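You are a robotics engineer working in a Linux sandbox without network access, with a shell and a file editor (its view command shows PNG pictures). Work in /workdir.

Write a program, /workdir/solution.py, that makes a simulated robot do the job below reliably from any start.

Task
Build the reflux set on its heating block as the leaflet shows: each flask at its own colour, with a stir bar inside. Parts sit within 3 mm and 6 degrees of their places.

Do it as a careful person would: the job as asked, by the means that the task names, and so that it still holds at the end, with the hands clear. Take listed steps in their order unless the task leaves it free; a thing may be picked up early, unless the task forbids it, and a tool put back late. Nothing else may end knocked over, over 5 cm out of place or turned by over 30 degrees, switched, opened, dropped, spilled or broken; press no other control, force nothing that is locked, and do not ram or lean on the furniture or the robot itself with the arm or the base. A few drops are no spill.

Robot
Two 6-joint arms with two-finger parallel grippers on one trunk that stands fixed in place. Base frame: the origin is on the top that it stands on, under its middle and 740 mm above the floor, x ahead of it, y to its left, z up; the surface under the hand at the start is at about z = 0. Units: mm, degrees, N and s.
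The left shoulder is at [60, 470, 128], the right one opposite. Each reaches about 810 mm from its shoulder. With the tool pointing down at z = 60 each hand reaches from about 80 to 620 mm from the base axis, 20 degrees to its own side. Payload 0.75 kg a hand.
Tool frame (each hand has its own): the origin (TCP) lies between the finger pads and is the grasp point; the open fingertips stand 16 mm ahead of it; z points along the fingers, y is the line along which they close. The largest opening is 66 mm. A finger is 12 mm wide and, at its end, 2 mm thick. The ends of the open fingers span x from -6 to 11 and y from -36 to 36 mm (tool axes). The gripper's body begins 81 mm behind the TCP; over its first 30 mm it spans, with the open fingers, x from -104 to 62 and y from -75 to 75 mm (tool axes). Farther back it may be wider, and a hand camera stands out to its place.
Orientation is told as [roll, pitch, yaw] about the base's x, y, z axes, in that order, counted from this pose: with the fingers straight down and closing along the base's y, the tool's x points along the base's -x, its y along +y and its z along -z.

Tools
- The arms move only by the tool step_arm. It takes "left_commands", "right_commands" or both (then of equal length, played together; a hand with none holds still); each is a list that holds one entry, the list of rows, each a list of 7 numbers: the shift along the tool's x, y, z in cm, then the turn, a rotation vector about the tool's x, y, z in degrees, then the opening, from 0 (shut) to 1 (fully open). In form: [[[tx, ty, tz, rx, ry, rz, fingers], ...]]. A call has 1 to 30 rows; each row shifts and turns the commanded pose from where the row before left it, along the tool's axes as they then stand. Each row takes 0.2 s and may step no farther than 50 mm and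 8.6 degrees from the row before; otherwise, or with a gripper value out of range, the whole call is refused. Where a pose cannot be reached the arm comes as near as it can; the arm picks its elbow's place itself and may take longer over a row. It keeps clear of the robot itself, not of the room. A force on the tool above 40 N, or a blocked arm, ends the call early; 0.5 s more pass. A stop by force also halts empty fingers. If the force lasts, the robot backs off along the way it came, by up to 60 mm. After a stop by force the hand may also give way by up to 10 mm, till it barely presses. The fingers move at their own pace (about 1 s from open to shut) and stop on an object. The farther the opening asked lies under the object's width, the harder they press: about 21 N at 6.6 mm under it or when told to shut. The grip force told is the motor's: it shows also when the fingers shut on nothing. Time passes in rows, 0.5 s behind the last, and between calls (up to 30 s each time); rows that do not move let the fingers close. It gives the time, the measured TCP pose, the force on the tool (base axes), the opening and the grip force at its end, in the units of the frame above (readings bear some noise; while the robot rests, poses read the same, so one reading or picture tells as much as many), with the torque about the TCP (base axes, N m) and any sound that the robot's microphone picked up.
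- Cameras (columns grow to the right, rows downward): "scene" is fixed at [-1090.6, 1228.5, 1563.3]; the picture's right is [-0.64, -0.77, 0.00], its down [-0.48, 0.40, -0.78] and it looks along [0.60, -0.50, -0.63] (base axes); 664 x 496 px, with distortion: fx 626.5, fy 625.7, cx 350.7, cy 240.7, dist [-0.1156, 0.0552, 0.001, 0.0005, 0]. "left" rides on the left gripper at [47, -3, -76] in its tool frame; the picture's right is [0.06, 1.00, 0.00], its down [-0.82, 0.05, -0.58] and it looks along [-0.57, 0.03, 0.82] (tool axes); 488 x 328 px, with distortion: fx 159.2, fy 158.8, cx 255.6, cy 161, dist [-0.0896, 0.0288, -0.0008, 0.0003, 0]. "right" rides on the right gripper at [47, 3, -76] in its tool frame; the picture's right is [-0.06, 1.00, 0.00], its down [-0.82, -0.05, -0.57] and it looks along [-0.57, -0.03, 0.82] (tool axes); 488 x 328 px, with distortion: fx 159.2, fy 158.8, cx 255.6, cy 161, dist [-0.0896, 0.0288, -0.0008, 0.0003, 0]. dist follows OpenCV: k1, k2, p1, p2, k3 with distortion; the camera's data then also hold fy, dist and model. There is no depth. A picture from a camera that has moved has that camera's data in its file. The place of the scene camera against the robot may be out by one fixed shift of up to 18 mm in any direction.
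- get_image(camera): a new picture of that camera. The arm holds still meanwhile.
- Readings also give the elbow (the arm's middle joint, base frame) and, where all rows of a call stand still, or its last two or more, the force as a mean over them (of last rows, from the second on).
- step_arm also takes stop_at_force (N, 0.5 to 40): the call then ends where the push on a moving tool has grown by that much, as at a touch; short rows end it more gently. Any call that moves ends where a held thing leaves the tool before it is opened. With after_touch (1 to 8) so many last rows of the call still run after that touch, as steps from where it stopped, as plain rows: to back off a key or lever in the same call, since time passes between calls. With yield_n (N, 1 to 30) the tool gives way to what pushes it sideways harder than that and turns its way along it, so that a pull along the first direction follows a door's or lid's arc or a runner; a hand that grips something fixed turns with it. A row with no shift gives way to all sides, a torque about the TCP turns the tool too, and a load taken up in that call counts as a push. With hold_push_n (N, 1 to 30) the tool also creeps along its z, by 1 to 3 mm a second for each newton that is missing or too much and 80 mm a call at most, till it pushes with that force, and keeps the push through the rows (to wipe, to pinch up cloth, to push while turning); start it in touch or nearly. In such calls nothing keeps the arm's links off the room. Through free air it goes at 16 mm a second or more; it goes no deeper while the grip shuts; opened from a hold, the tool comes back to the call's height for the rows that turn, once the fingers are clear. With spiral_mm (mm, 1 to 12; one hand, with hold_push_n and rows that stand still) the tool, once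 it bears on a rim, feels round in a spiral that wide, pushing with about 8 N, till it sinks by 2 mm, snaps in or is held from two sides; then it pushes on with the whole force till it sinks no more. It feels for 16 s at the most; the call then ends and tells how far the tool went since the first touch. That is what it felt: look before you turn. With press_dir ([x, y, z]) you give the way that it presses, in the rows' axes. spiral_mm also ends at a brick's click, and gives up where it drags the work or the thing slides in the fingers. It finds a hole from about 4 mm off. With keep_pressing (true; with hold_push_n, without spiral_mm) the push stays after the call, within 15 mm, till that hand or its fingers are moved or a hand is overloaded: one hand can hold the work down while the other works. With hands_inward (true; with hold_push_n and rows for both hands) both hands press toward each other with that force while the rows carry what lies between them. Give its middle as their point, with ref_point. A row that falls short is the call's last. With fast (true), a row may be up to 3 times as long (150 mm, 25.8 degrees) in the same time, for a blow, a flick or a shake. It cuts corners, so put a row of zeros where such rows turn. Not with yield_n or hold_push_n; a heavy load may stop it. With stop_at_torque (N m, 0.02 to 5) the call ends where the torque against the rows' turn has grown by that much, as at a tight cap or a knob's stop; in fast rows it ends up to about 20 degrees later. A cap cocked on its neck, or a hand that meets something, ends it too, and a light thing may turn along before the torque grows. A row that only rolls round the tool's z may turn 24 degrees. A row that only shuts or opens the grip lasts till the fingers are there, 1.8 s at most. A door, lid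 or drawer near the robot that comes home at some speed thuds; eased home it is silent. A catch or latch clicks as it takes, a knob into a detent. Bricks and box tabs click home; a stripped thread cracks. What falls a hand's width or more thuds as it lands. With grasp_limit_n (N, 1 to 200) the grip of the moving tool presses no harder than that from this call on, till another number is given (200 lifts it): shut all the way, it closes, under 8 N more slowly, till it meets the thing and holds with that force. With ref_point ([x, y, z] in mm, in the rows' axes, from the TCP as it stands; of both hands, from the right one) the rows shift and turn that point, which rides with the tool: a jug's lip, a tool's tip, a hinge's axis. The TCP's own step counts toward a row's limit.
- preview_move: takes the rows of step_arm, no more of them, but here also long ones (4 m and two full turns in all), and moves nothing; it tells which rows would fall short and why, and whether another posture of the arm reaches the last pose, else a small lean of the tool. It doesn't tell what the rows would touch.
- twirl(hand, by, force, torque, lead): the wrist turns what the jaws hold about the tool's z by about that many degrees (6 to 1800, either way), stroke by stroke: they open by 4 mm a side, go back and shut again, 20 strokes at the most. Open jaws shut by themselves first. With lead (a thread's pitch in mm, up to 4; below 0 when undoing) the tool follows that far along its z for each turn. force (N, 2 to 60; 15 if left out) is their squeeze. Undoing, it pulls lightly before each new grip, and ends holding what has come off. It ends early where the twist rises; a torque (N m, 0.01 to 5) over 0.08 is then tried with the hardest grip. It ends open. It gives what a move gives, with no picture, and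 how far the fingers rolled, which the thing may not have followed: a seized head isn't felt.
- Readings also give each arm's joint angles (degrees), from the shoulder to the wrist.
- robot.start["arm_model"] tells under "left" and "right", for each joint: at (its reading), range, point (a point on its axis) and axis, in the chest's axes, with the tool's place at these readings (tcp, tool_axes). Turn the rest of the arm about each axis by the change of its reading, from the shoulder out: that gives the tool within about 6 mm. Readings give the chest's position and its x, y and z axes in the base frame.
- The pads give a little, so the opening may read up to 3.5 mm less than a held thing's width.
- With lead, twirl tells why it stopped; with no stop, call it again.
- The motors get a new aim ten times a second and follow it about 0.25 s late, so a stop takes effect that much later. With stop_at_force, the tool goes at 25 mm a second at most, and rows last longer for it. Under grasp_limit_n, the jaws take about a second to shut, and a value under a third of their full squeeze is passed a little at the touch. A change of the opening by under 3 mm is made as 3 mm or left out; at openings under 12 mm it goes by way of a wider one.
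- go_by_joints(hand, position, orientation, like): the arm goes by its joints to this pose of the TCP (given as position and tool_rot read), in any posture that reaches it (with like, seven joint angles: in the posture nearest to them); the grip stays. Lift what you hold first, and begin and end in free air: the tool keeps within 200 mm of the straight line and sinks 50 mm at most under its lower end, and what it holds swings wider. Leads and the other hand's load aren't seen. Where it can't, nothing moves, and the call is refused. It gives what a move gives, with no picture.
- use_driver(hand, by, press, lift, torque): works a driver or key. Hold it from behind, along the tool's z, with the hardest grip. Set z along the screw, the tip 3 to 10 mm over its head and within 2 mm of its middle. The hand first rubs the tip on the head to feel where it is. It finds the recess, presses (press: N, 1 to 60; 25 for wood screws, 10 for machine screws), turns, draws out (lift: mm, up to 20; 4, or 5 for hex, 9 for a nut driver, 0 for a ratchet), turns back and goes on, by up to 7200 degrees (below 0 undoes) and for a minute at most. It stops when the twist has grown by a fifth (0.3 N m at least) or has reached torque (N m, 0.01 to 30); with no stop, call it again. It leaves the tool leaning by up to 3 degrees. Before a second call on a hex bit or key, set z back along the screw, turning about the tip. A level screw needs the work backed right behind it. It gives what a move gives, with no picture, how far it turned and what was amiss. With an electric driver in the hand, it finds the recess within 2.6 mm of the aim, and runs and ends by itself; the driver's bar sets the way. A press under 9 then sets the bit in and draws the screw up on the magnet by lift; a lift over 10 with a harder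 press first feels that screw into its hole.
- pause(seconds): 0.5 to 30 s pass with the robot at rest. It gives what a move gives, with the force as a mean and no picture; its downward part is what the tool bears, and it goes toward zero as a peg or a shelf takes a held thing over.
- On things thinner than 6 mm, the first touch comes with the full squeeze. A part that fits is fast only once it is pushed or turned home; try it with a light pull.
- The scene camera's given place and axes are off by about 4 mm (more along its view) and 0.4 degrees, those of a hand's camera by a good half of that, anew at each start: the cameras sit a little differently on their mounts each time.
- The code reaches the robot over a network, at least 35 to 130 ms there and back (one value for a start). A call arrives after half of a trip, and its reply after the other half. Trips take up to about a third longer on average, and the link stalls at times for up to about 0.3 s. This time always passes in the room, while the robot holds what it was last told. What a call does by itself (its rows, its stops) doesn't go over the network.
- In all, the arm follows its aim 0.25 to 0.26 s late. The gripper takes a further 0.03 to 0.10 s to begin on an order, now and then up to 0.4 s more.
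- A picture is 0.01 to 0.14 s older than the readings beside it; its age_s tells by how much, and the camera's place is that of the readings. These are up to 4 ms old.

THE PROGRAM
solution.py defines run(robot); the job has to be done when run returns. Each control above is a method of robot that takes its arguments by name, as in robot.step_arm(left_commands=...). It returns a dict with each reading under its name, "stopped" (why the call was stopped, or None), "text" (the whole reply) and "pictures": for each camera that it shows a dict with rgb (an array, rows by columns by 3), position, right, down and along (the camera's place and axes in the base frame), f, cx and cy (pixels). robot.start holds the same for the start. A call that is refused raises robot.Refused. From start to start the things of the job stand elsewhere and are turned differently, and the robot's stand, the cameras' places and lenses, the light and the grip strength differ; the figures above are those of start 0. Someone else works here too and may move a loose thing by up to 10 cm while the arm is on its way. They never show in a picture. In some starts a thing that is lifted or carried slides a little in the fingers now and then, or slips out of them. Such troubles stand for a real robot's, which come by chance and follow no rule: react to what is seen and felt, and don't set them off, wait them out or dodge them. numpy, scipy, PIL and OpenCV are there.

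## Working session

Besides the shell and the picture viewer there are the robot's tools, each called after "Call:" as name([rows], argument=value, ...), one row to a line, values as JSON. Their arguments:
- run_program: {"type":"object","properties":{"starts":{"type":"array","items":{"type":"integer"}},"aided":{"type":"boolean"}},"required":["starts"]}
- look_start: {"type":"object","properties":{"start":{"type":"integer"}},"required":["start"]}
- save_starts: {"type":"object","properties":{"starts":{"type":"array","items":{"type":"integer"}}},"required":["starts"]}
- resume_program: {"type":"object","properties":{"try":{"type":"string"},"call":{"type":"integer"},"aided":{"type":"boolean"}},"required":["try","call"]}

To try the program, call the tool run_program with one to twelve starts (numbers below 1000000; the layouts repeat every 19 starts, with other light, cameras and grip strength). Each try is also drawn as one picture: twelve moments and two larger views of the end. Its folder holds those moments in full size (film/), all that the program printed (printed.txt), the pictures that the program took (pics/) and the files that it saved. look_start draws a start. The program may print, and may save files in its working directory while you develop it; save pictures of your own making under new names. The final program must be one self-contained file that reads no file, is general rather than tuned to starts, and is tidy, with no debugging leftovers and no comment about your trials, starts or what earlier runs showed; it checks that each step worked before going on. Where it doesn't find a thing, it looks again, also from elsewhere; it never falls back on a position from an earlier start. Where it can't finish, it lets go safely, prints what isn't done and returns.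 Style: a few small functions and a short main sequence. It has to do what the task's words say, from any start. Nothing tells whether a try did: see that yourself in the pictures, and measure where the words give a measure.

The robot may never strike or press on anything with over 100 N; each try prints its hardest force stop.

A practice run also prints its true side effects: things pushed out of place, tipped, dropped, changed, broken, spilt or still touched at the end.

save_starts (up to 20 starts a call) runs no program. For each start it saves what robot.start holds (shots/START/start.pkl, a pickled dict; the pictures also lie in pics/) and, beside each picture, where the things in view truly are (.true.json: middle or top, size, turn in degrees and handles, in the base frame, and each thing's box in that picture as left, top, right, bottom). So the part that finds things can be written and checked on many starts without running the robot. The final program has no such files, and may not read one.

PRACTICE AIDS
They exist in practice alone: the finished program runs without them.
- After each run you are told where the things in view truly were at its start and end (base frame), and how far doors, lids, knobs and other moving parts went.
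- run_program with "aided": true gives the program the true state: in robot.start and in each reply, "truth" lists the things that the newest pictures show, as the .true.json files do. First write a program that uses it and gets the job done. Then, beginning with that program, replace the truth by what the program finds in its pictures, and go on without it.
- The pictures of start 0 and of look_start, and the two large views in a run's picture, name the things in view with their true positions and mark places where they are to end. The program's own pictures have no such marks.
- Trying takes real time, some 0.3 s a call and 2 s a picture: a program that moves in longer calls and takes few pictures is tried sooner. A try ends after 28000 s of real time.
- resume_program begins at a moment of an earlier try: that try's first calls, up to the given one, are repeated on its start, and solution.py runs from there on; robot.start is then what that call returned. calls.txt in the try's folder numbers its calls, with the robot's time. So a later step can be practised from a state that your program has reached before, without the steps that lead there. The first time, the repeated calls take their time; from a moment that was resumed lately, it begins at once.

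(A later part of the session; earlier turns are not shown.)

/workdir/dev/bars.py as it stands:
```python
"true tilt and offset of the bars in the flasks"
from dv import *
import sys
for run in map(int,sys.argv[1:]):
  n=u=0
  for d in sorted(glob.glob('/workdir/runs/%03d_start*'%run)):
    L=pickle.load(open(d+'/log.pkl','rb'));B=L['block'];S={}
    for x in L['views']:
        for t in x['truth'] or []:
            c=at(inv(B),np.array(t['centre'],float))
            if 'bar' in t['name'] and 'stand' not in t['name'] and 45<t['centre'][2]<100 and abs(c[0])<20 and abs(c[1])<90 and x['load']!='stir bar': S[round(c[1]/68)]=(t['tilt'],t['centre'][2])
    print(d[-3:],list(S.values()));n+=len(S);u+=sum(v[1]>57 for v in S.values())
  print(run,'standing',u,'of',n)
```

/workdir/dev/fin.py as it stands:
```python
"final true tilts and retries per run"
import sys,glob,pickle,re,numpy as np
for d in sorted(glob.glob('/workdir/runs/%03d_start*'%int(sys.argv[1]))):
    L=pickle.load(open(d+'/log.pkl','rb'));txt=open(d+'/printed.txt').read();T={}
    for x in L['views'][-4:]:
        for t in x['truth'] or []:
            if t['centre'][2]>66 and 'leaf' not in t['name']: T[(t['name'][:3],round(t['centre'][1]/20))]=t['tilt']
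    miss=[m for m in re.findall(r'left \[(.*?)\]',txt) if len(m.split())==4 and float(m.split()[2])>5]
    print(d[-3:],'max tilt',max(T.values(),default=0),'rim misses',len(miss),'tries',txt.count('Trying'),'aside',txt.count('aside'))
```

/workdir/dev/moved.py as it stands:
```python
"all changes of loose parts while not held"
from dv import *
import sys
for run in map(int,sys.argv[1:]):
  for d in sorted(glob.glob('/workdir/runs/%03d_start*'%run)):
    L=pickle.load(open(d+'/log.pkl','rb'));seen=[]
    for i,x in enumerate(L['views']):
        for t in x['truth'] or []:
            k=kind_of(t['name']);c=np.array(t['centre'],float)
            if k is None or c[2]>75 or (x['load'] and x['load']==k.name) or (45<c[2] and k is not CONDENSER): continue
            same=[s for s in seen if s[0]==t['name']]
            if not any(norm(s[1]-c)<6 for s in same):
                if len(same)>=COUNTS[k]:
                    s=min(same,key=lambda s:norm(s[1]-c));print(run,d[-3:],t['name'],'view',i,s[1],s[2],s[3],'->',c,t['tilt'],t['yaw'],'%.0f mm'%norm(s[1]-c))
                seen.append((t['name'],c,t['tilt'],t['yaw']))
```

Call:
run_program(starts=[293,294,295,296,297,298,299,300,301,302,303,304], aided=true)

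```text
start 293: the program ran to its end; ended at 1234 s after 784 calls; force stops 0; side effects: none; picture: runs/024_start293/film.png
truly, at the start (base frame, mm): red-banded flask middle [360.0, 284.0, 34.0], turned -63.0 degrees; short stir bar middle [219.0, 329.0, 4.0], turned -176.0 degrees; air condenser middle [258.0, -169.0, 70.0], turned -78.0 degrees; guard tube middle [-38.0, -134.0, 11.0], turned 104.0 degrees; blue-banded flask middle [278.0, 342.0, 34.0], turned -85.0 degrees; short stir bar middle [236.0, 215.0, 4.0], turned -123.0 degrees; air condenser middle [270.0, -223.0, 70.0], turned -78.0 degrees; guard tube middle [339.0, -66.0, 34.0], turned 33.0 degrees; green-banded flask middle [368.0, 90.0, 34.0], turned -119.0 degrees; short stir bar middle [75.0, 198.0, 4.0], turned -168.0 degrees; air condenser middle [281.0, -277.0, 70.0], turned -78.0 degrees; guard tube middle [350.0, -166.0, 34.0], turned 2.0 degrees; dial thermometer middle [323.0, -345.0, 9.0], turned -12.0 degrees; condenser stand middle [270.0, -223.0, 15.0], turned -78.0 degrees; reflux leaflet middle [546.0, 1.0, 133.0], turned -86.0 degrees; stir bar stand middle [158.0, 300.0, 7.0], turned -90.0 degrees
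truly, at the end (base frame, mm): red-banded flask middle [209.0, 131.0, 81.0], turned -91.0 degrees; air condenser middle [209.0, 131.0, 155.0], turned 18.0 degrees; guard tube middle [209.0, -5.0, 229.0], turned -127.0 degrees; blue-banded flask middle [209.0, 63.0, 81.0], turned 173.0 degrees; air condenser middle [209.0, -5.0, 155.0], turned -16.0 degrees; guard tube middle [209.0, 63.0, 229.0], turned 33.0 degrees; green-banded flask middle [209.0, -6.0, 81.0], turned -146.0 degrees; air condenser middle [209.0, 63.0, 155.0], turned -108.0 degrees; guard tube middle [208.0, 131.0, 229.0], turned 0.0 degrees; dial thermometer middle [208.0, -58.0, 69.0], turned 144.0 degrees; stir bar stand middle [158.0, 300.0, 7.0], turned -90.0 degrees; condenser stand middle [270.0, -223.0, 15.0], turned -78.0 degrees; guard tube stand middle [54.0, -200.0, 17.0], turned -76.0 degrees
8 slid 0.65 [-0.55 -0.18  1.32] 5.6
   place 0.3 [-0.41  0.7  -0.58] [ 58.  18.  69.  50.  69. -70.] view 210
   host 0.66 moved [0.17 0.03 0.48] side 0.69 off [-0.3  -0.73 -1.06] from [-156.09 -154.02   -2.88]
   grip2 0.61 [-0.4  -0.54 -2.4 ] 1.1
   left [-0.81  1.47  1.    0.  ]
   inspect 0.63 foot [ 0.46  0.84 -0.78] tilt 1.1
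1151 guard tube right [ -35.81 -133.64    8.3 ] view 219 call 733
   measure 0.69 moved [-1.01 -0.54  1.52]
   grasp 0.9 w 22/48 lean 55 [ 0.55  0.14 -0.82] view 221
   last 0.85 err [ 0.17  1.87 -0.9 ] [-0.3  -1.84  0.5 ] gap 20.4
   grip1 0.63 [0.17 0.05 1.8 ] -0.7
   place 0.4 [ 0.61  0.51 -0.61] [ 85.  -1.  94. -44.  54.  62.] view 223
   host 0.56 moved [-0.03  0.22  0.09] side 0.62 off [-0.27 -0.31 -0.16] from [-84.32 198.22 -23.07]
   grip2 0.51 [ 0.37 -0.79 -2.77] 2.8 slid 0.52 [ 0.37 -0.79 -2.93] 3.0
   left [-1.05  1.42  0.44  0.  ]
   inspect 0.69 foot [ 1.1   1.15 -0.57] tilt 1.8
The reflux set is built.
END t 1234.1 views 232 calls 784 real 678

start 294: the program ran to its end; ended at 1208 s after 743 calls; force stops 0; side effects: none; picture: runs/024_start294/film.png
truly, at the start (base frame, mm): red-banded flask middle [322.0, 360.0, 34.0], turned 18.0 degrees; short stir bar middle [251.0, 409.0, 4.0], turned -176.0 degrees; air condenser middle [431.0, -79.0, 70.0], turned -107.0 degrees; guard tube middle [365.0, 75.0, 34.0], turned 107.0 degrees; blue-banded flask middle [440.0, 383.0, 34.0], turned 83.0 degrees; short stir bar middle [299.0, 294.0, 4.0], turned -56.0 degrees; air condenser middle [416.0, -132.0, 70.0], turned -107.0 degrees; guard tube middle [178.0, -376.0, 34.0], turned -61.0 degrees; green-banded flask middle [360.0, 234.0, 34.0], turned 23.0 degrees; short stir bar middle [301.0, 229.0, 4.0], turned -31.0 degrees; air condenser middle [400.0, -185.0, 70.0], turned -107.0 degrees; guard tube middle [146.0, -140.0, 34.0], turned 62.0 degrees; dial thermometer middle [238.0, -390.0, 8.0], turned -91.0 degrees; condenser stand middle [416.0, -132.0, 15.0], turned -107.0 degrees; guard tube stand middle [218.0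, -240.0, 17.0], turned -90.0 degrees; stir bar stand middle [208.0, 300.0, 7.0], turned -90.0 degrees
truly, at the end (base frame, mm): red-banded flask middle [258.0, 130.0, 81.0], turned 31.0 degrees; short stir bar middle [259.0, -16.0, 54.0], turned -92.0 degrees; air condenser middle [257.0, -7.0, 155.0], turned -85.0 degrees; guard tube middle [258.0, 130.0, 229.0], turned 107.0 degrees; blue-banded flask middle [259.0, 63.0, 81.0], turned 65.0 degrees; air condenser middle [259.0, 63.0, 155.0], turned -88.0 degrees; guard tube middle [257.0, -7.0, 229.0], turned -104.0 degrees; green-banded flask middle [257.0, -7.0, 81.0], turned 49.0 degrees; air condenser middle [258.0, 130.0, 155.0], turned -128.0 degrees; guard tube middle [259.0, 63.0, 229.0], turned 95.0 degrees; dial thermometer middle [258.0, -58.0, 69.0], turned 179.0 degrees; stir bar stand middle [208.0, 300.0, 7.0], turned -90.0 degrees; guard tube stand middle [218.0, -240.0, 17.0], turned -90.0 degrees; condenser stand middle [416.0, -132.0, 15.0], turned -107.0 degrees
.0
   place 0.4 [ 0.62  0.52 -0.58] [ 80.  14.  76. -42.  51.  56.] view 198
   host 0.61 moved [ 0.2   0.13 -0.04] side 0.60 off [-0.1   0.03 -0.88] from [-82.84 195.21 -21.68]
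   grip2 0.49 [ 0.46  0.25 -0.55] -0.2 slid 0.50 [ 0.45  0.25 -0.6 ] -0.3
   left [3.19 0.31 0.98 0.  ]
   inspect 0.68 foot [ 0.4   0.48 -0.77] tilt 0.4
1129 guard tube right [ 177.62 -374.05   34.84] view 207 call 693
   measure 0.62 moved [-0.67  0.71 -1.45]
   grasp 1.2 w 22/48 lean 55 [-0.72  0.41 -0.56] view 209
   last 0.87 err [ 0.04  0.17 -0.06] [-0.07 -0.   -0.13] gap 20.7
   grip1 0.52 [-0.76  0.07  0.35] 0.2 slid 0.68 [-0.54  0.03  1.04] 4.8
   place 0.5 [-0.28  0.77 -0.57] [ 50.   7.  86.  53.  64. -75.] view 211
   host 0.69 moved [ 0.12  0.3  -0.13] side 0.73 off [-0.44 -0.45 -0.39] from [-147.78 -157.74  -13.17]
   grip2 0.61 [ 2.34 -0.85 -0.78] 0.5
   left [0.72 0.94 1.42 0.  ]
   inspect 0.68 foot [ 1.1   2.12 -0.29] tilt 2.5
The reflux set is built.
END t 1207.8 views 220 calls 743 real 661

start 295: the program ran to its end; ended at 1236 s after 784 calls; force stops 0; side effects: none; picture: runs/024_start295/film.png
truly, at the start (base frame, mm): red-banded flask middle [336.0, 317.0, 34.0], turned 175.0 degrees; short stir bar middle [166.0, 190.0, 4.0], turned -47.0 degrees; air condenser middle [369.0, -263.0, 70.0], turned -65.0 degrees; guard tube middle [410.0, 79.0, 34.0], turned -55.0 degrees; blue-banded flask middle [538.0, 321.0, 34.0], turned -145.0 degrees; short stir bar middle [184.0, 314.0, 4.0], turned 37.0 degrees; air condenser middle [392.0, -312.0, 70.0], turned -65.0 degrees; guard tube middle [400.0, -58.0, 34.0], turned -11.0 degrees; green-banded flask middle [505.0, 192.0, 34.0], turned -170.0 degrees; short stir bar middle [419.0, 125.0, 4.0], turned 93.0 degrees; air condenser middle [415.0, -362.0, 70.0], turned -65.0 degrees; guard tube middle [67.0, -259.0, 34.0], turned -5.0 degrees; dial thermometer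 middle [98.0, -115.0, 9.0], turned 2.0 degrees; stir bar stand middle [258.0, 250.0, 7.0], turned -90.0 degrees; guard tube stand middle [140.0, -175.0, 17.0], turned -120.0 degrees; condenser stand middle [392.0, -312.0, 15.0], turned -65.0 degrees
truly, at the end (base frame, mm): red-banded flask middle [309.0, 80.0, 81.0], turned -164.0 degrees; air condenser middle [309.0, 80.0, 155.0], turned 34.0 degrees; guard tube middle [309.0, 80.0, 229.0], turned -46.0 degrees; blue-banded flask middle [308.0, 13.0, 81.0], turned 162.0 degrees; air condenser middle [307.0, -57.0, 155.0], turned -1.0 degrees; guard tube middle [307.0, -57.0, 229.0], turned -5.0 degrees; green-banded flask middle [307.0, -57.0, 81.0], turned 158.0 degrees; air condenser middle [308.0, 13.0, 155.0], turned -49.0 degrees; guard tube middle [308.0, 13.0, 229.0], turned -119.0 degrees; dial thermometer middle [308.0, -108.0, 69.0], turned 75.0 degrees; condenser stand middle [391.0, -313.0, 15.0], turned -65.0 degrees; stir bar stand middle [258.0, 250.0, 7.0], turned -90.0 degrees; guard tube stand middle [140.0, -175.0, 17.0], turned -120.0 degrees
208
   host 0.58 moved [-0.08  0.12  0.64] side 0.73 off [ 0.73 -0.45 -0.98] from [-155.82  166.    -34.49]
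   grip2 0.51 [1.44 0.02 0.43] 0.6 slid 0.47 [ 0.94 -0.05  1.57] -2.6
   left [ 0.46  3.54 -0.37  0.  ]
   inspect 0.53 foot [1.01 1.02 0.36] tilt 1.9
1159 guard tube right [405.55 -60.65  34.51] view 217 call 734
   measure 0.34 moved [ 0.21  2.21 -0.94]
   again 0.37 moved [ 0.21  2.06 -0.86]
   grasp 0.8 w 22/36 lean 55 [-0.58  0.58 -0.57] view 219
   last 0.56 err [0.91 0.02 0.03] [ 0.23 -1.22  0.08] gap 20.4
   grip1 0.45 [-0.5   0.29 -0.5 ] 0.6 slid 0.57 [-0.31  0.57 -4.19] -0.5
   place 0.2 [-0.62  0.52 -0.58] [ 38.  29.  52.  55. 105. -90.] view 221
   host 0.51 moved [-0.64  1.54 -0.09] side 0.73 off [ 0.88 -0.42  0.06] from [ -84.76 -198.57  -13.52]
   grip2 0.59 [ 0.68 -0.17 -0.96] 0.6 slid 0.58 [ 0.68 -0.16 -0.94] 0.5
   left [-2.4   0.65  0.92  0.  ]
   inspect 0.42 foot [-0.18  1.83 -0.1 ] tilt 0.3
The reflux set is built.
END t 1236.0 views 230 calls 784 real 699

start 296: the program ran to its end; ended at 1343 s after 841 calls; force stops 0; side effects: none; picture: runs/024_start296/film.png
truly, at the start (base frame, mm): red-banded flask middle [479.0, 283.0, 34.0], turned -118.0 degrees; short stir bar middle [146.0, 282.0, 4.0], turned -85.0 degrees; air condenser middle [374.0, -104.0, 70.0], turned -102.0 degrees; blue-banded flask middle [265.0, 486.0, 34.0], turned -55.0 degrees; short stir bar middle [75.0, 272.0, 4.0], turned -16.0 degrees; air condenser middle [362.0, -157.0, 70.0], turned -102.0 degrees; guard tube middle [105.0, -70.0, 11.0], turned 96.0 degrees; green-banded flask middle [407.0, 239.0, 34.0], turned 91.0 degrees; short stir bar middle [186.0, 238.0, 4.0], turned 118.0 degrees; air condenser middle [351.0, -211.0, 70.0], turned -102.0 degrees; guard tube middle [272.0, -307.0, 34.0], turned -23.0 degrees; dial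 thermometer middle [454.0, -215.0, 8.0], turned 7.0 degrees; condenser stand middle [362.0, -157.0, 15.0], turned -102.0 degrees; guard tube stand middle [168.0, -148.0, 17.0], turned -99.0 degrees; stir bar stand middle [258.0, 350.0, 7.0], turned -90.0 degrees; reflux leaflet middle [633.0, 0.0, 133.0], turned -93.0 degrees
truly, at the end (base frame, mm): red-banded flask middle [309.0, 180.0, 81.0], turned -176.0 degrees; air condenser middle [309.0, 180.0, 155.0], turned -169.0 degrees; guard tube middle [307.0, 112.0, 229.0], turned 114.0 degrees; blue-banded flask middle [307.0, 112.0, 81.0], turned 172.0 degrees; air condenser middle [308.0, 44.0, 155.0], turned -47.0 degrees; guard tube middle [308.0, 44.0, 229.0], turned 9.0 degrees; green-banded flask middle [308.0, 44.0, 81.0], turned 50.0 degrees; air condenser middle [307.0, 112.0, 155.0], turned -130.0 degrees; guard tube middle [309.0, 180.0, 229.0], turned -104.0 degrees; dial thermometer middle [308.0, -7.0, 69.0], turned 140.0 degrees; stir bar stand middle [258.0, 350.0, 7.0], turned -90.0 degrees; condenser stand middle [362.0, -157.0, 15.0], turned -102.0 degrees; guard tube stand middle [168.0, -148.0, 17.0], turned -99.0 degrees
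.5 slid 0.55 [-0.79 -0.35  1.33] 4.4
   place 0.2 [-0.14  0.79 -0.59] [ 57.  31.  48.  39.  62. -50.] view 246
   host 0.64 moved [ 0.38  0.3  -0.12] side 0.68 off [-0.11 -0.86 -0.21] from [-149.12  161.55  -17.2 ]
   grip2 0.61 [ 0.35 -0.26 -2.17] 1.2
   left [0.82 0.97 1.14 0.  ]
   inspect 0.63 foot [ 1.11  1.   -0.46] tilt 1.6
1258 guard tube right [108.49 -66.08  10.73] view 255 call 790
   measure 0.63 moved [-0.34 -0.42 -0.8 ]
   grasp 2.5 w 22/48 lean 105 [-0.25 -0.03 -0.97] view 257
   last 0.83 err [-0.48  2.23  0.02] [-0.12  0.55 -0.25] gap 20.5
   grip1 0.66 [-0.61 -0.27  0.5 ] 0.0
   place 0.4 [-0.33  0.91  0.27] [  46.   27.   91.  117.   75. -125.] view 259
   host 0.00 moved [0. 0. 0.] side 0.70 off [-0.27 -0.08  1.41] from [ -47.49 -182.99  106.74]
   grip2 0.56 [-0.67  0.34 -0.11] 0.5 slid 0.56 [-0.68  0.33 -0.07] 0.5
   left [-1.17 -0.11  1.01  0.  ]
   inspect 0.67 foot [ 0.74  1.8  -1.13] tilt 1.6
The reflux set is built.
END t 1342.5 views 268 calls 841 real 737

start 297: the program ran to its end; ended at 1277 s after 812 calls; force stops 0; side effects: none; picture: runs/024_start297/film.png
truly, at the start (base frame, mm): red-banded flask middle [347.0, 339.0, 34.0], turned -97.0 degrees; short stir bar middle [402.0, 435.0, 4.0], turned 117.0 degrees; air condenser middle [393.0, -113.0, 70.0], turned -94.0 degrees; guard tube middle [426.0, -39.0, 34.0], turned -98.0 degrees; blue-banded flask middle [308.0, 513.0, 34.0], turned -42.0 degrees; short stir bar middle [114.0, 305.0, 4.0], turned 50.0 degrees; air condenser middle [389.0, -167.0, 70.0], turned -94.0 degrees; guard tube middle [315.0, -193.0, 34.0], turned 25.0 degrees; green-banded flask middle [426.0, 205.0, 34.0], turned -25.0 degrees; short stir bar middle [99.0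, 207.0, 4.0], turned 42.0 degrees; air condenser middle [385.0, -222.0, 70.0], turned -94.0 degrees; guard tube middle [461.0, -144.0, 34.0], turned -62.0 degrees; dial thermometer middle [212.0, -291.0, 39.0], turned 163.0 degrees; condenser stand middle [389.0, -167.0, 15.0], turned -94.0 degrees; guard tube stand middle [163.0, -207.0, 17.0], turned -62.0 degrees; stir bar stand middle [258.0, 350.0, 7.0], turned -90.0 degrees
truly, at the end (base frame, mm): red-banded flask middle [308.0, 181.0, 81.0], turned -98.0 degrees; air condenser middle [309.0, 112.0, 155.0], turned -26.0 degrees; guard tube middle [308.0, 45.0, 229.0], turned -94.0 degrees; blue-banded flask middle [309.0, 112.0, 81.0], turned -174.0 degrees; air condenser middle [308.0, 45.0, 155.0], turned -109.0 degrees; guard tube middle [308.0, 181.0, 229.0], turned 158.0 degrees; green-banded flask middle [308.0, 45.0, 81.0], turned -48.0 degrees; air condenser middle [308.0, 181.0, 155.0], turned -146.0 degrees; guard tube middle [309.0, 112.0, 229.0], turned 14.0 degrees; dial thermometer middle [308.0, -8.0, 69.0], turned 141.0 degrees; stir bar stand middle [258.0, 350.0, 7.0], turned -90.0 degrees; guard tube stand middle [163.0, -207.0, 17.0], turned -62.0 degrees; condenser stand middle [388.0, -168.0, 15.0], turned -94.0 degrees; reflux leaflet middle [606.0, 224.0, 133.0], turned -99.0 degrees
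7] -1.0 slid 0.81 [-1.22 -0.17  4.35] 4.4
   place 0.3 [ 0.44  0.53 -0.72] [ 71.  33.  40. -16.  66.  22.] view 215
   host 0.75 moved [ 0.16  0.41 -0.19] side 0.70 off [ 0.71  0.05 -1.16] from [-167.43  155.05  -24.66]
   grip2 0.61 [3.36 0.18 0.02] 1.4
   left [ 1.55 -1.01  1.85  0.  ]
   inspect 0.70 foot [ 0.12  3.39 -0.55] tilt 3.6
1195 guard tube right [432.13 -38.32  34.32] view 224 call 760
   measure 0.49 moved [0.13 0.43 0.21]
   grasp 0.5 w 22/48 lean 55 [-0.08  0.82 -0.57] view 226
   last 0.66 err [ 1.51  0.97 -0.33] [-0.24 -0.01 -0.01] gap 20.5
   grip1 0.44 [-1.32 -0.22  1.32] -1.4 slid 0.53 [-1.63 -0.22  0.85] 2.2
   place 0.2 [-0.14  0.79 -0.59] [ 51.  18.  69.  44.  60. -60.] view 228
   host 0.67 moved [0.   0.17 0.93] side 0.73 off [ 0.47 -0.01 -0.76] from [-131.15 -163.41   48.94]
   grip2 0.65 [-0.07 -0.44 -2.36] 3.3
   left [-0.15  0.19  0.88  0.  ]
   inspect 0.61 foot [1.64 1.79 0.45] tilt 2.9
The reflux set is built.
END t 1276.7 views 237 calls 812 real 712

start 298: the program ran to its end; ended at 1297 s after 777 calls; force stops 0; side effects: none; picture: runs/024_start298/film.png
truly, at the start (base frame, mm): red-banded flask middle [339.0, 257.0, 34.0], turned 3.0 degrees; short stir bar middle [381.0, 318.0, 4.0], turned -4.0 degrees; air condenser middle [313.0, -190.0, 70.0], turned -79.0 degrees; guard tube middle [376.0, 15.0, 11.0], turned 88.0 degrees; blue-banded flask middle [318.0, 459.0, 34.0], turned 88.0 degrees; short stir bar middle [304.0, 297.0, 4.0], turned -100.0 degrees; air condenser middle [323.0, -244.0, 70.0], turned -79.0 degrees; guard tube middle [335.0, -90.0, 34.0], turned 175.0 degrees; green-banded flask middle [383.0, 135.0, 34.0], turned -115.0 degrees; short stir bar middle [150.0, 152.0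, 4.0], turned 162.0 degrees; air condenser middle [333.0, -298.0, 70.0], turned -79.0 degrees; guard tube middle [419.0, -263.0, 34.0], turned -117.0 degrees; dial thermometer middle [61.0, -270.0, 9.0], turned -138.0 degrees; condenser stand middle [323.0, -244.0, 15.0], turned -79.0 degrees; stir bar stand middle [208.0, 300.0, 7.0], turned -90.0 degrees; guard tube stand middle [99.0, -233.0, 17.0], turned -60.0 degrees
truly, at the end (base frame, mm): red-banded flask middle [259.0, 131.0, 81.0], turned 8.0 degrees; air condenser middle [259.0, 131.0, 155.0], turned 8.0 degrees; guard tube middle [259.0, -5.0, 229.0], turned -118.0 degrees; blue-banded flask middle [259.0, 63.0, 81.0], turned -48.0 degrees; air condenser middle [259.0, -5.0, 155.0], turned -1.0 degrees; guard tube middle [259.0, 63.0, 229.0], turned 161.0 degrees; green-banded flask middle [259.0, -5.0, 81.0], turned -131.0 degrees; air condenser middle [258.0, 63.0, 155.0], turned -105.0 degrees; guard tube middle [259.0, 131.0, 229.0], turned -19.0 degrees; dial thermometer middle [258.0, -58.0, 69.0], turned 106.0 degrees; stir bar stand middle [208.0, 300.0, 7.0], turned -90.0 degrees; condenser stand middle [323.0, -244.0, 15.0], turned -79.0 degrees; guard tube stand middle [99.0, -233.0, 17.0], turned -60.0 degrees
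1 slid 0.54 [-5.67 -0.2   1.42] -14.8
   place 0.3 [-0.41  0.71 -0.58] [ 54.  25.  59.  51.  74. -71.] view 208
   host 0.65 moved [-0.02  0.42  0.21] side 0.74 off [-0.96 -1.   -0.81] from [-157.09 -161.1    -1.09]
   grip2 0.66 [ 0.01  0.47 -2.23] 0.8
   left [-1.32  1.61  3.04  0.  ]
   inspect 0.66 foot [0.91 0.35 0.61] tilt 1.1
1206 guard tube right [372.98  18.19  10.06] view 217 call 726
   measure 0.58 moved [ 0.52 -0.27  0.25]
   grasp 2.3 w 22/48 lean 95 [ 0.09 -0.   -1.  ] view 219
   last 0.65 err [-0.31 -0.14 -0.54] [-0.48 -1.33 -0.51] gap 20.3
   grip1 0.59 [-0.07 -0.25  1.04] -0.7 slid 0.48 [-0.33  0.04 11.08] -11.1
   place 0.6 [-0.76  0.64  0.05] [  43.   30.   77.   91.   97. -106.] view 221
   host 0.00 moved [0. 0. 0.] side 0.71 off [-0.25 -0.5  -0.77] from [-121.24 -170.33   81.25]
   grip2 0.64 [ 2.62 -0.37  0.93] 0.1
   left [0.68 0.09 4.79 0.  ]
   inspect 0.66 foot [ 1.02  0.02 -0.94] tilt 1.2
The reflux set is built.
END t 1297.2 views 230 calls 777 real 696

start 299: the program ran to its end; ended at 1251 s after 753 calls; force stops 0; side effects: none; picture: runs/024_start299/film.png
truly, at the start (base frame, mm): red-banded flask middle [375.0, 334.0, 34.0], turned 1.0 degrees; short stir bar middle [305.0, 288.0, 4.0], turned -176.0 degrees; air condenser middle [310.0, -179.0, 70.0], turned -94.0 degrees; guard tube middle [403.0, -265.0, 34.0], turned -91.0 degrees; blue-banded flask middle [427.0, 466.0, 34.0], turned 127.0 degrees; short stir bar middle [364.0, 288.0, 4.0], turned 63.0 degrees; air condenser middle [306.0, -234.0, 70.0], turned -94.0 degrees; guard tube middle [112.0, -322.0, 34.0], turned -94.0 degrees; green-banded flask middle [363.0, 217.0, 34.0], turned -1.0 degrees; short stir bar middle [384.0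, 155.0, 4.0], turned -159.0 degrees; air condenser middle [303.0, -289.0, 70.0], turned -94.0 degrees; guard tube middle [387.0, 3.0, 34.0], turned 54.0 degrees; dial thermometer middle [411.0, -219.0, 9.0], turned 171.0 degrees; condenser stand middle [306.0, -234.0, 15.0], turned -94.0 degrees; guard tube stand middle [170.0, -249.0, 17.0], turned -105.0 degrees; reflux leaflet middle [571.0, 16.0, 133.0], turned -89.0 degrees
truly, at the end (base frame, mm): red-banded flask middle [259.0, 131.0, 81.0], turned -20.0 degrees; air condenser middle [259.0, 131.0, 155.0], turned -2.0 degrees; guard tube middle [259.0, 131.0, 229.0], turned 19.0 degrees; blue-banded flask middle [259.0, 62.0, 81.0], turned 37.0 degrees; air condenser middle [259.0, 62.0, 155.0], turned -3.0 degrees; guard tube middle [259.0, -5.0, 229.0], turned 178.0 degrees; green-banded flask middle [259.0, -5.0, 81.0], turned 13.0 degrees; short stir bar middle [264.0, -8.0, 54.0], turned -109.0 degrees; air condenser middle [259.0, -5.0, 155.0], turned -123.0 degrees; guard tube middle [259.0, 62.0, 229.0], turned 63.0 degrees; dial thermometer middle [258.0, -58.0, 69.0], turned -176.0 degrees; stir bar stand middle [208.0, 300.0, 7.0], turned -90.0 degrees; condenser stand middle [306.0, -234.0, 15.0], turned -94.0 degrees; guard tube stand middle [170.0, -249.0, 17.0], turned -105.0 degrees
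 4.1
   place 0.2 [-0.4   0.69 -0.6 ] [ 54.  26.  57.  49.  76. -69.] view 199
   host 0.70 moved [-0.23  0.15 -0.05] side 0.82 off [ 0.22 -0.86 -0.75] from [-159.82 -156.55   -6.47]
   grip2 0.62 [-0.29 -0.64 -2.55] 1.9
   left [0.89 1.11 1.3  0.  ]
   inspect 0.68 foot [0.05 1.53 0.13] tilt 1.2
1158 guard tube right [ 115.7  -321.28   34.21] view 208 call 702
   measure 0.63 moved [ 0.36 -0.23 -1.06]
   grasp 2.2 w 22/48 lean 45 [-0.68 -0.15 -0.72] view 210
   last 0.83 err [ 0.17 -0.13 -1.6 ] [-0.19  0.63  0.64] gap 20.4
   grip1 0.59 [-1.45 -0.04  0.67] -0.5 slid 0.60 [-1.48 -0.02  6.61] 6.6
   place 0.4 [-0.12  0.7  -0.71] [ 55.   7.  81.  34.  61. -53.] view 212
   host 0.68 moved [-0.16 -0.21  0.22] side 0.71 off [ 0.23 -0.26 -1.19] from [-147.33  169.86  -39.  ]
   grip2 0.56 [3.33 0.71 0.27] 1.8 slid 0.62 [3.01 0.7  1.03] -0.5
   left [-1.35  1.28  1.87  0.  ]
   inspect 0.66 foot [-0.04  1.78 -0.41] tilt 2.0
The reflux set is built.
END t 1251.2 views 221 calls 753 real 652

start 300: the program ran to its end; ended at 1173 s after 736 calls; force stops 0; side effects: none; picture: runs/024_start300/film.png
truly, at the start (base frame, mm): red-banded flask middle [349.0, 300.0, 34.0], turned -126.0 degrees; short stir bar middle [180.0, 371.0, 18.0], turned -63.0 degrees; air condenser middle [343.0, -172.0, 70.0], turned -94.0 degrees; guard tube middle [272.0, -174.0, 34.0], turned 130.0 degrees; blue-banded flask middle [374.0, 402.0, 34.0], turned -171.0 degrees; short stir bar middle [291.0, 237.0, 4.0], turned -43.0 degrees; air condenser middle [339.0, -227.0, 70.0], turned -94.0 degrees; guard tube middle [268.0, -221.0, 11.0], turned -90.0 degrees; green-banded flask middle [385.0, 81.0, 34.0], turned 94.0 degrees; short stir bar middle [138.0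, 110.0, 4.0], turned -70.0 degrees; air condenser middle [335.0, -282.0, 70.0], turned -94.0 degrees; guard tube middle [353.0, -86.0, 34.0], turned 16.0 degrees; dial thermometer middle [141.0, -268.0, 9.0], turned -18.0 degrees; condenser stand middle [339.0, -227.0, 15.0], turned -94.0 degrees; guard tube stand middle [218.0, -240.0, 17.0], turned -90.0 degrees; reflux leaflet middle [542.0, 118.0, 133.0], turned -87.0 degrees
truly, at the end (base frame, mm): red-banded flask middle [259.0, 131.0, 81.0], turned -129.0 degrees; air condenser middle [259.0, 131.0, 155.0], turned 6.0 degrees; guard tube middle [259.0, 63.0, 229.0], turned -174.0 degrees; blue-banded flask middle [258.0, 63.0, 81.0], turned 92.0 degrees; air condenser middle [258.0, 63.0, 155.0], turned -14.0 degrees; guard tube middle [259.0, -5.0, 229.0], turned 8.0 degrees; green-banded flask middle [259.0, -5.0, 81.0], turned 75.0 degrees; air condenser middle [259.0, -5.0, 155.0], turned -93.0 degrees; guard tube middle [259.0, 131.0, 229.0], turned -12.0 degrees; dial thermometer middle [258.0, -58.0, 69.0], turned 163.0 degrees; stir bar stand middle [198.0, 335.0, 7.0], turned -63.0 degrees; guard tube stand middle [217.0, -239.0, 17.0], turned -93.0 degrees; condenser stand middle [339.0, -227.0, 15.0], turned -94.0 degrees
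lid 0.68 [-0.01  0.05  0.16] 2.2
   place 0.4 [ 0.37  0.44 -0.82] [ 74.  23.  52. -15.  72.  25.] view 200
   host 0.78 moved [-0.12 -0.06  0.06] side 0.60 off [-1.05 -0.23 -1.05] from [-143.85  166.2     0.2 ]
   grip2 0.60 [ 0.75 -0.54  0.47] 2.2 slid 0.63 [-3.   -0.93  2.73] -5.9
   left [ 0.9   0.14 -0.48  0.  ]
   inspect 0.64 foot [-0.95  1.32  0.49] tilt 1.5
1096 guard tube right [ 276.81 -216.41   10.54] view 209 call 687
   measure 0.53 moved [ 0.15  0.26 -0.17]
   grasp 1.2 w 22/48 lean 65 [-0.42 -0.   -0.91] view 211
   last 0.77 err [-0.42 -0.15 -1.1 ] [ 0.02 -0.64 -0.42] gap 20.3
   grip1 0.60 [-1.06 -0.15 -0.85] 1.7
   place 0.4 [-0.31  0.86 -0.41] [ 48.   8.  92.  68.  61. -88.] view 213
   host 0.57 moved [0.27 0.26 0.14] side 0.65 off [ 0.66 -0.16  0.15] from [-122.91 -156.23   87.87]
   grip2 0.60 [ 0.36  0.37 -0.61] 0.8
   left [-1.03  3.11  1.16  0.  ]
   inspect 0.56 foot [0.14 0.12 0.74] tilt 0.7
The reflux set is built.
END t 1173.3 views 222 calls 736 real 655

start 301: the program ran to its end; ended at 1225 s after 784 calls; force stops 0; side effects: none; picture: runs/024_start301/film.png
truly, at the start (base frame, mm): red-banded flask middle [336.0, 388.0, 34.0], turned -66.0 degrees; short stir bar middle [121.0, 267.0, 4.0], turned -170.0 degrees; air condenser middle [453.0, -74.0, 70.0], turned -93.0 degrees; guard tube middle [281.0, -188.0, 11.0], turned -130.0 degrees; blue-banded flask middle [325.0, 461.0, 34.0], turned -156.0 degrees; short stir bar middle [121.0, 321.0, 4.0], turned 47.0 degrees; air condenser middle [450.0, -129.0, 70.0], turned -93.0 degrees; guard tube middle [413.0, -323.0, 34.0], turned -65.0 degrees; green-banded flask middle [439.0, 179.0, 34.0], turned -67.0 degrees; short stir bar middle [275.0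, 246.0, 4.0], turned -51.0 degrees; air condenser middle [448.0, -184.0, 70.0], turned -93.0 degrees; guard tube middle [453.0, -290.0, 34.0], turned 8.0 degrees; dial thermometer middle [38.0, -270.0, 9.0], turned 88.0 degrees; stir bar stand middle [258.0, 350.0, 7.0], turned -90.0 degrees; guard tube stand middle [168.0, -208.0, 17.0], turned -124.0 degrees; condenser stand middle [450.0, -129.0, 15.0], turned -93.0 degrees
truly, at the end (base frame, mm): red-banded flask middle [308.0, 181.0, 81.0], turned -64.0 degrees; air condenser middle [307.0, 112.0, 155.0], turned -33.0 degrees; guard tube middle [309.0, 45.0, 229.0], turned 22.0 degrees; blue-banded flask middle [307.0, 112.0, 81.0], turned -161.0 degrees; air condenser middle [309.0, 45.0, 155.0], turned -70.0 degrees; guard tube middle [307.0, 112.0, 229.0], turned -91.0 degrees; green-banded flask middle [309.0, 45.0, 81.0], turned -92.0 degrees; air condenser middle [307.0, 181.0, 155.0], turned -121.0 degrees; guard tube middle [307.0, 181.0, 229.0], turned 143.0 degrees; dial thermometer middle [308.0, -8.0, 69.0], turned 177.0 degrees; stir bar stand middle [258.0, 350.0, 7.0], turned -90.0 degrees; guard tube stand middle [168.0, -208.0, 17.0], turned -124.0 degrees
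[ 56.  30.  51.  42.  60. -53.] view 206
   host 0.65 moved [ 0.04 -0.23  0.22] side 0.54 off [-0.01 -0.19 -0.13] from [-117.63  125.48   44.93]
   grip2 0.60 [ 1.82 -0.45 -0.93] 1.7 slid 0.65 [ 1.47 -0.48 -0.92] -0.2
   left [1.09 1.74 1.27 0.  ]
   inspect 0.66 foot [ 0.72  2.07 -0.08] tilt 2.3
1142 guard tube right [ 289.8  -186.91   10.02] view 215 call 732
   measure 0.57 moved [-0.02 -0.26 -0.2 ]
   grasp 0.8 w 22/48 lean 55 [-0.44  0.37 -0.82] view 217
   last 0.79 err [ 1.21 -0.37 -0.68] [ 0.06 -0.12  0.15] gap 20.6
   grip1 0.57 [-0.05 -0.21  0.3 ] 0.7 slid 0.72 [ 0.41 -0.28  3.14] 5.8
   place 0.3 [ 0.14  0.81 -0.56] [ 57.  10.  81.  31.  39. -38.] view 219
   host 0.68 moved [ 0.27  0.1  -0.22] side 0.64 off [ 0.59  0.1  -0.22] from [-132.16  172.05   52.18]
   grip2 0.55 [ 3.64  0.76 -2.06] 2.2 slid 0.58 [ 3.42  0.77 -2.19] 1.1
   left [2.65 1.92 4.3  0.  ]
   inspect 0.69 foot [ 0.1   1.97 -0.42] tilt 1.9
The reflux set is built.
END t 1224.9 views 228 calls 784 real 677

start 302: the program ran to its end; ended at 1391 s after 862 calls; force stops 0; side effects: none; picture: runs/024_start302/film.png
truly, at the start (base frame, mm): red-banded flask middle [348.0, 269.0, 34.0], turned 63.0 degrees; short stir bar middle [169.0, 366.0, 18.0], turned -95.0 degrees; air condenser middle [275.0, -209.0, 70.0], turned -91.0 degrees; guard tube middle [164.0, -124.0, 28.0], turned 131.0 degrees; blue-banded flask middle [302.0, 425.0, 34.0], turned 88.0 degrees; short stir bar middle [-15.0, 267.0, 4.0], turned 157.0 degrees; air condenser middle [274.0, -264.0, 70.0], turned -91.0 degrees; guard tube middle [287.0, -70.0, 34.0], turned -42.0 degrees; green-banded flask middle [321.0, 141.0, 34.0], turned 164.0 degrees; short stir bar middle [136.0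, 212.0, 4.0], turned 111.0 degrees; air condenser middle [273.0, -319.0, 70.0], turned -91.0 degrees; guard tube middle [282.0, 13.0, 34.0], turned -114.0 degrees; dial thermometer middle [331.0, -75.0, 9.0], turned 136.0 degrees; condenser stand middle [274.0, -264.0, 15.0], turned -91.0 degrees; guard tube stand middle [168.0, -240.0, 17.0], turned -90.0 degrees; reflux leaflet middle [556.0, 14.0, 133.0], turned -91.0 degrees
truly, at the end (base frame, mm): red-banded flask middle [207.0, 131.0, 81.0], turned 29.0 degrees; air condenser middle [207.0, 131.0, 155.0], turned 27.0 degrees; guard tube middle [209.0, -6.0, 229.0], turned -139.0 degrees; blue-banded flask middle [209.0, 63.0, 81.0], turned -26.0 degrees; air condenser middle [209.0, 63.0, 155.0], turned -9.0 degrees; guard tube middle [207.0, 131.0, 229.0], turned -93.0 degrees; green-banded flask middle [209.0, -6.0, 81.0], turned 153.0 degrees; air condenser middle [209.0, -6.0, 155.0], turned -105.0 degrees; guard tube middle [209.0, 63.0, 229.0], turned -96.0 degrees; dial thermometer middle [208.0, -58.0, 69.0], turned -100.0 degrees; stir bar stand middle [165.0, 326.0, 7.0], turned -94.0 degrees; condenser stand middle [274.0, -264.0, 15.0], turned -92.0 degrees; guard tube stand middle [168.0, -240.0, 17.0], turned -90.0 degrees
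-0.8
   place 0.2 [-0.5  -0.29 -0.82] [ 55.  16.  62.  36. 103. -87.] view 253
   host 0.71 moved [-0.18 -0.2  -0.16] side 0.59 off [1.05 0.17 0.12] from [-133.53  172.37   -4.18]
   grip2 0.78 [ 0.08  0.21 -1.23] -0.4
   left [-2.27 -0.94  0.99  0.  ]
   inspect 0.65 foot [-2.22 -1.44 -0.21] tilt 1.7
1314 guard tube left [ 159.81 -126.92   26.74] view 262 call 814
   measure 0.79 moved [-0.68  0.12 -0.01]
   grasp 2.8 w 22/48 lean 55 [ 0.11 -0.2  -0.97] view 264
   last 0.81 err [1.63 0.3  0.39] [-1.76  0.43 -0.82] gap 20.3
   grip1 0.56 [0.42 0.37 0.09] 0.5 slid 0.65 [0.9  0.42 0.01] 5.9
   grip1 0.61 [-0.04  0.17 -1.2 ] 1.0
   place 0.4 [ 0.83  0.14 -0.55] [ 93.  34.  45. -59. 106.  88.] view 267
   host 0.59 moved [-0.52 -0.73 -0.4 ] side 0.59 off [0.65 0.97 1.13] from [-129.02 -165.8    51.76]
   grip2 0.61 [ 0.41 -0.51  0.76] 0.4
   left [-0.19 -0.26 -0.44  0.  ]
   inspect 0.67 foot [ 0.66 -0.83 -1.03] tilt 1.7
The reflux set is built.
END t 1391.4 views 275 calls 862 real 764

start 303: the program ran to its end; ended at 1129 s after 724 calls; force stops 0; side effects: none; picture: runs/024_start303/film.png
truly, at the start (base frame, mm): red-banded flask middle [426.0, 260.0, 34.0], turned 132.0 degrees; short stir bar middle [371.0, 323.0, 4.0], turned 99.0 degrees; air condenser middle [339.0, -197.0, 70.0], turned -69.0 degrees; guard tube middle [394.0, 120.0, 34.0], turned 137.0 degrees; blue-banded flask middle [457.0, 424.0, 34.0], turned -32.0 degrees; short stir bar middle [148.0, 196.0, 4.0], turned -99.0 degrees; air condenser middle [359.0, -249.0, 70.0], turned -69.0 degrees; guard tube middle [239.0, -354.0, 34.0], turned 125.0 degrees; green-banded flask middle [334.0, 235.0, 34.0], turned -48.0 degrees; short stir bar middle [284.0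, 265.0, 4.0], turned -46.0 degrees; air condenser middle [378.0, -300.0, 70.0], turned -69.0 degrees; guard tube middle [397.0, -51.0, 34.0], turned 33.0 degrees; dial thermometer middle [330.0, -58.0, 9.0], turned 6.0 degrees; condenser stand middle [359.0, -249.0, 15.0], turned -69.0 degrees; reflux leaflet middle [611.0, -37.0, 133.0], turned -96.0 degrees; stir bar stand middle [208.0, 300.0, 7.0], turned -90.0 degrees
truly, at the end (base frame, mm): red-banded flask middle [257.0, 130.0, 81.0], turned 102.0 degrees; air condenser middle [259.0, 63.0, 155.0], turned -1.0 degrees; guard tube middle [257.0, 130.0, 229.0], turned 114.0 degrees; blue-banded flask middle [259.0, 63.0, 81.0], turned -124.0 degrees; air condenser middle [259.0, -5.0, 155.0], turned -72.0 degrees; guard tube middle [259.0, 63.0, 229.0], turned 98.0 degrees; green-banded flask middle [259.0, -5.0, 81.0], turned -103.0 degrees; air condenser middle [257.0, 130.0, 155.0], turned -89.0 degrees; guard tube middle [259.0, -5.0, 229.0], turned 44.0 degrees; dial thermometer middle [258.0, -58.0, 69.0], turned 123.0 degrees; stir bar stand middle [208.0, 300.0, 7.0], turned -90.0 degrees; guard tube stand middle [222.0, -257.0, 17.0], turned -104.0 degrees; condenser stand middle [358.0, -249.0, 15.0], turned -69.0 degrees
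4 ] 4.8
   place 0.5 [-0.28  0.78 -0.56] [ 56.  19.  69.  49.  62. -67.] view 195
   host 0.61 moved [0.14 0.35 0.02] side 0.89 off [-0.65 -1.18 -0.84] from [-149.86 -167.54   -8.62]
   grip2 0.64 [ 0.68 -0.72 -0.71] -0.0
   left [-0.19  3.11  0.55  0.  ]
   inspect 0.59 foot [1.06 1.64 0.33] tilt 1.8
1059 guard tube right [398.99 -49.68  34.61] view 204 call 675
   measure 0.56 moved [-0.6  -0.27  0.26]
   grasp 0.3 w 22/48 lean 55 [-0.4   0.72 -0.57] view 206
   last 0.67 err [-1.01 -0.38 -0.5 ] [ 0.39 -0.28 -0.01] gap 20.6
   grip1 0.50 [-0.09 -0.16  1.58] -0.7 slid 0.62 [ 0.27 -0.23  2.08] 6.8
   place 0.2 [-0.52  0.62 -0.59] [ 48.  20.  67.  53.  85. -83.] view 208
   host 0.60 moved [0.05 0.08 0.42] side 0.63 off [-0.1  -0.45 -1.13] from [-166.01 -151.19    4.85]
   grip2 0.57 [-0.17 -0.77 -1.33] 2.3 slid 0.61 [-0.05 -0.75 -1.45] 3.4
   left [0.51 2.28 0.19 0.  ]
   inspect 0.64 foot [-0.43  1.62 -0.71] tilt 1.8
The reflux set is built.
END t 1128.6 views 217 calls 724 real 610

start 304: the program ran to its end; ended at 1198 s after 742 calls; force stops 0; side effects: none; picture: runs/024_start304/film.png
truly, at the start (base frame, mm): red-banded flask middle [363.0, 362.0, 34.0], turned 108.0 degrees; short stir bar middle [231.0, 376.0, 4.0], turned -156.0 degrees; air condenser middle [388.0, -200.0, 70.0], turned -96.0 degrees; guard tube middle [266.0, -178.0, 34.0], turned -111.0 degrees; blue-banded flask middle [285.0, 516.0, 34.0], turned 126.0 degrees; short stir bar middle [312.0, 271.0, 4.0], turned -27.0 degrees; air condenser middle [382.0, -255.0, 70.0], turned -96.0 degrees; guard tube middle [400.0, 67.0, 34.0], turned 143.0 degrees; green-banded flask middle [381.0, 147.0, 34.0], turned -126.0 degrees; short stir bar middle [74.0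, 218.0, 4.0], turned -118.0 degrees; air condenser middle [376.0, -310.0, 70.0], turned -96.0 degrees; guard tube middle [281.0, -356.0, 34.0], turned 161.0 degrees; dial thermometer middle [367.0, -87.0, 9.0], turned -94.0 degrees; condenser stand middle [382.0, -255.0, 15.0], turned -96.0 degrees; guard tube stand middle [218.0, -240.0, 17.0], turned -90.0 degrees; reflux leaflet middle [568.0, 124.0, 133.0], turned -86.0 degrees
truly, at the end (base frame, mm): red-banded flask middle [257.0, 129.0, 81.0], turned 96.0 degrees; air condenser middle [257.0, 129.0, 155.0], turned 14.0 degrees; guard tube middle [259.0, -7.0, 229.0], turned -160.0 degrees; blue-banded flask middle [259.0, 63.0, 81.0], turned -11.0 degrees; air condenser middle [258.0, -7.0, 155.0], turned -12.0 degrees; guard tube middle [257.0, 129.0, 229.0], turned 151.0 degrees; green-banded flask middle [258.0, -7.0, 81.0], turned -170.0 degrees; air condenser middle [259.0, 63.0, 155.0], turned -108.0 degrees; guard tube middle [259.0, 63.0, 229.0], turned -58.0 degrees; dial thermometer middle [258.0, -58.0, 69.0], turned -136.0 degrees; guard tube stand middle [218.0, -240.0, 17.0], turned -90.0 degrees; condenser stand middle [381.0, -255.0, 15.0], turned -96.0 degrees; stir bar stand middle [123.0, 216.0, 7.0], turned -116.0 degrees
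 -0.05] [-0.09 -0.39 -0.17] gap 20.4
   grip1 0.60 [-0.8   0.15 -0.33] 0.9
   place 0.4 [ 0.63  0.53 -0.57] [ 81.  13.  77. -44.  51.  57.] view 198
   host 0.57 moved [-0.29  0.27 -0.02] side 0.83 off [ 0.07 -0.28  0.39] from [-79.91 198.11 -16.83]
   grip2 0.66 [ 0.31 -0.45 -1.36] 0.3
   left [1.57 1.85 1.25 0.  ]
   inspect 0.59 foot [-0.08  0.61 -1.01] tilt 0.4
1124 guard tube right [ 263.78 -179.22   34.4 ] view 207 call 692
   measure 0.61 moved [-0.59  0.85 -0.83]
   grasp 0.7 w 22/48 lean 45 [-0.7   0.11 -0.7 ] view 209
   last 0.72 err [ 1.61  0.57 -0.93] [-0.13 -0.07  0.09] gap 20.4
   grip1 0.67 [0.18 0.19 0.03] 0.9
   place 0.2 [-0.36  0.62 -0.7 ] [ 51.  14.  71.  43.  79. -71.] view 211
   host 0.70 moved [-0.11 -0.2  -0.03] side 0.89 off [-0.33 -0.31 -0.7 ] from [-156.07 -163.75  -22.87]
   grip2 0.68 [-0.28 -0.65 -1.85] -0.1
   left [0.3  2.91 1.43 0.  ]
   inspect 0.65 foot [ 0.5   1.46 -0.42] tilt 1.8
The reflux set is built.
END t 1198.1 views 220 calls 742 real 651
```

```bash
cd /workdir/dev; python3 fin.py 24; grep -h "Trying" ../runs/024*/printed.txt; python3 moved.py 24; python3 bars.py 24 2>&1 | tail -14 | cut -c1-160; python3 necks.py 24
```

```text
293 max tilt 0 rim misses 1 tries 0 aside 0
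294 max tilt 0 rim misses 0 tries 0 aside 0
295 max tilt 0 rim misses 2 tries 0 aside 0
296 max tilt 0 rim misses 1 tries 1 aside 0
297 max tilt 0 rim misses 4 tries 0 aside 0
298 max tilt 0 rim misses 2 tries 0 aside 0
299 max tilt 0 rim misses 1 tries 0 aside 0
300 max tilt 0 rim misses 0 tries 0 aside 0
301 max tilt 0 rim misses 2 tries 0 aside 0
302 max tilt 0 rim misses 0 tries 1 aside 0
303 max tilt 0 rim misses 0 tries 0 aside 0
304 max tilt 0 rim misses 0 tries 0 aside 0
Trying again, since the red flask is no longer where it was.
Trying again, since the red flask is no longer where it was.
24 296 red-banded flask view 59 [479. 283.  34.] 0 -118.0 -> [515. 362.  34.] 0 -122.0 87 mm
24 302 red-banded flask view 66 [348. 269.  34.] 0 63.0 -> [406. 234.  34.] 0 65.0 68 mm
293 [(92, 54.0), (90, 54.0), (90, 54.0)]
294 [(142, 61.0), (90, 54.0), (90, 54.0)]
295 [(90, 54.0), (90, 54.0), (150, 62.0)]
296 [(90, 54.0), (90, 54.0), (90, 54.0)]
297 [(90, 54.0), (90, 54.0), (90, 54.0)]
298 [(90, 54.0), (0, 63.0), (90, 54.0)]
299 [(22, 62.0), (90, 54.0), (90, 54.0)]
300 [(90, 54.0), (90, 54.0), (90, 54.0)]
301 [(90, 54.0), (90, 54.0), (90, 54.0)]
302 [(92, 54.0), (90, 54.0), (0, 63.0)]
303 [(90, 54.0), (90, 54.0), (90, 54.0)]
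304 [(92, 54.0), (90, 54.0), (90, 54.0)]
24 standing 5 of 36
```

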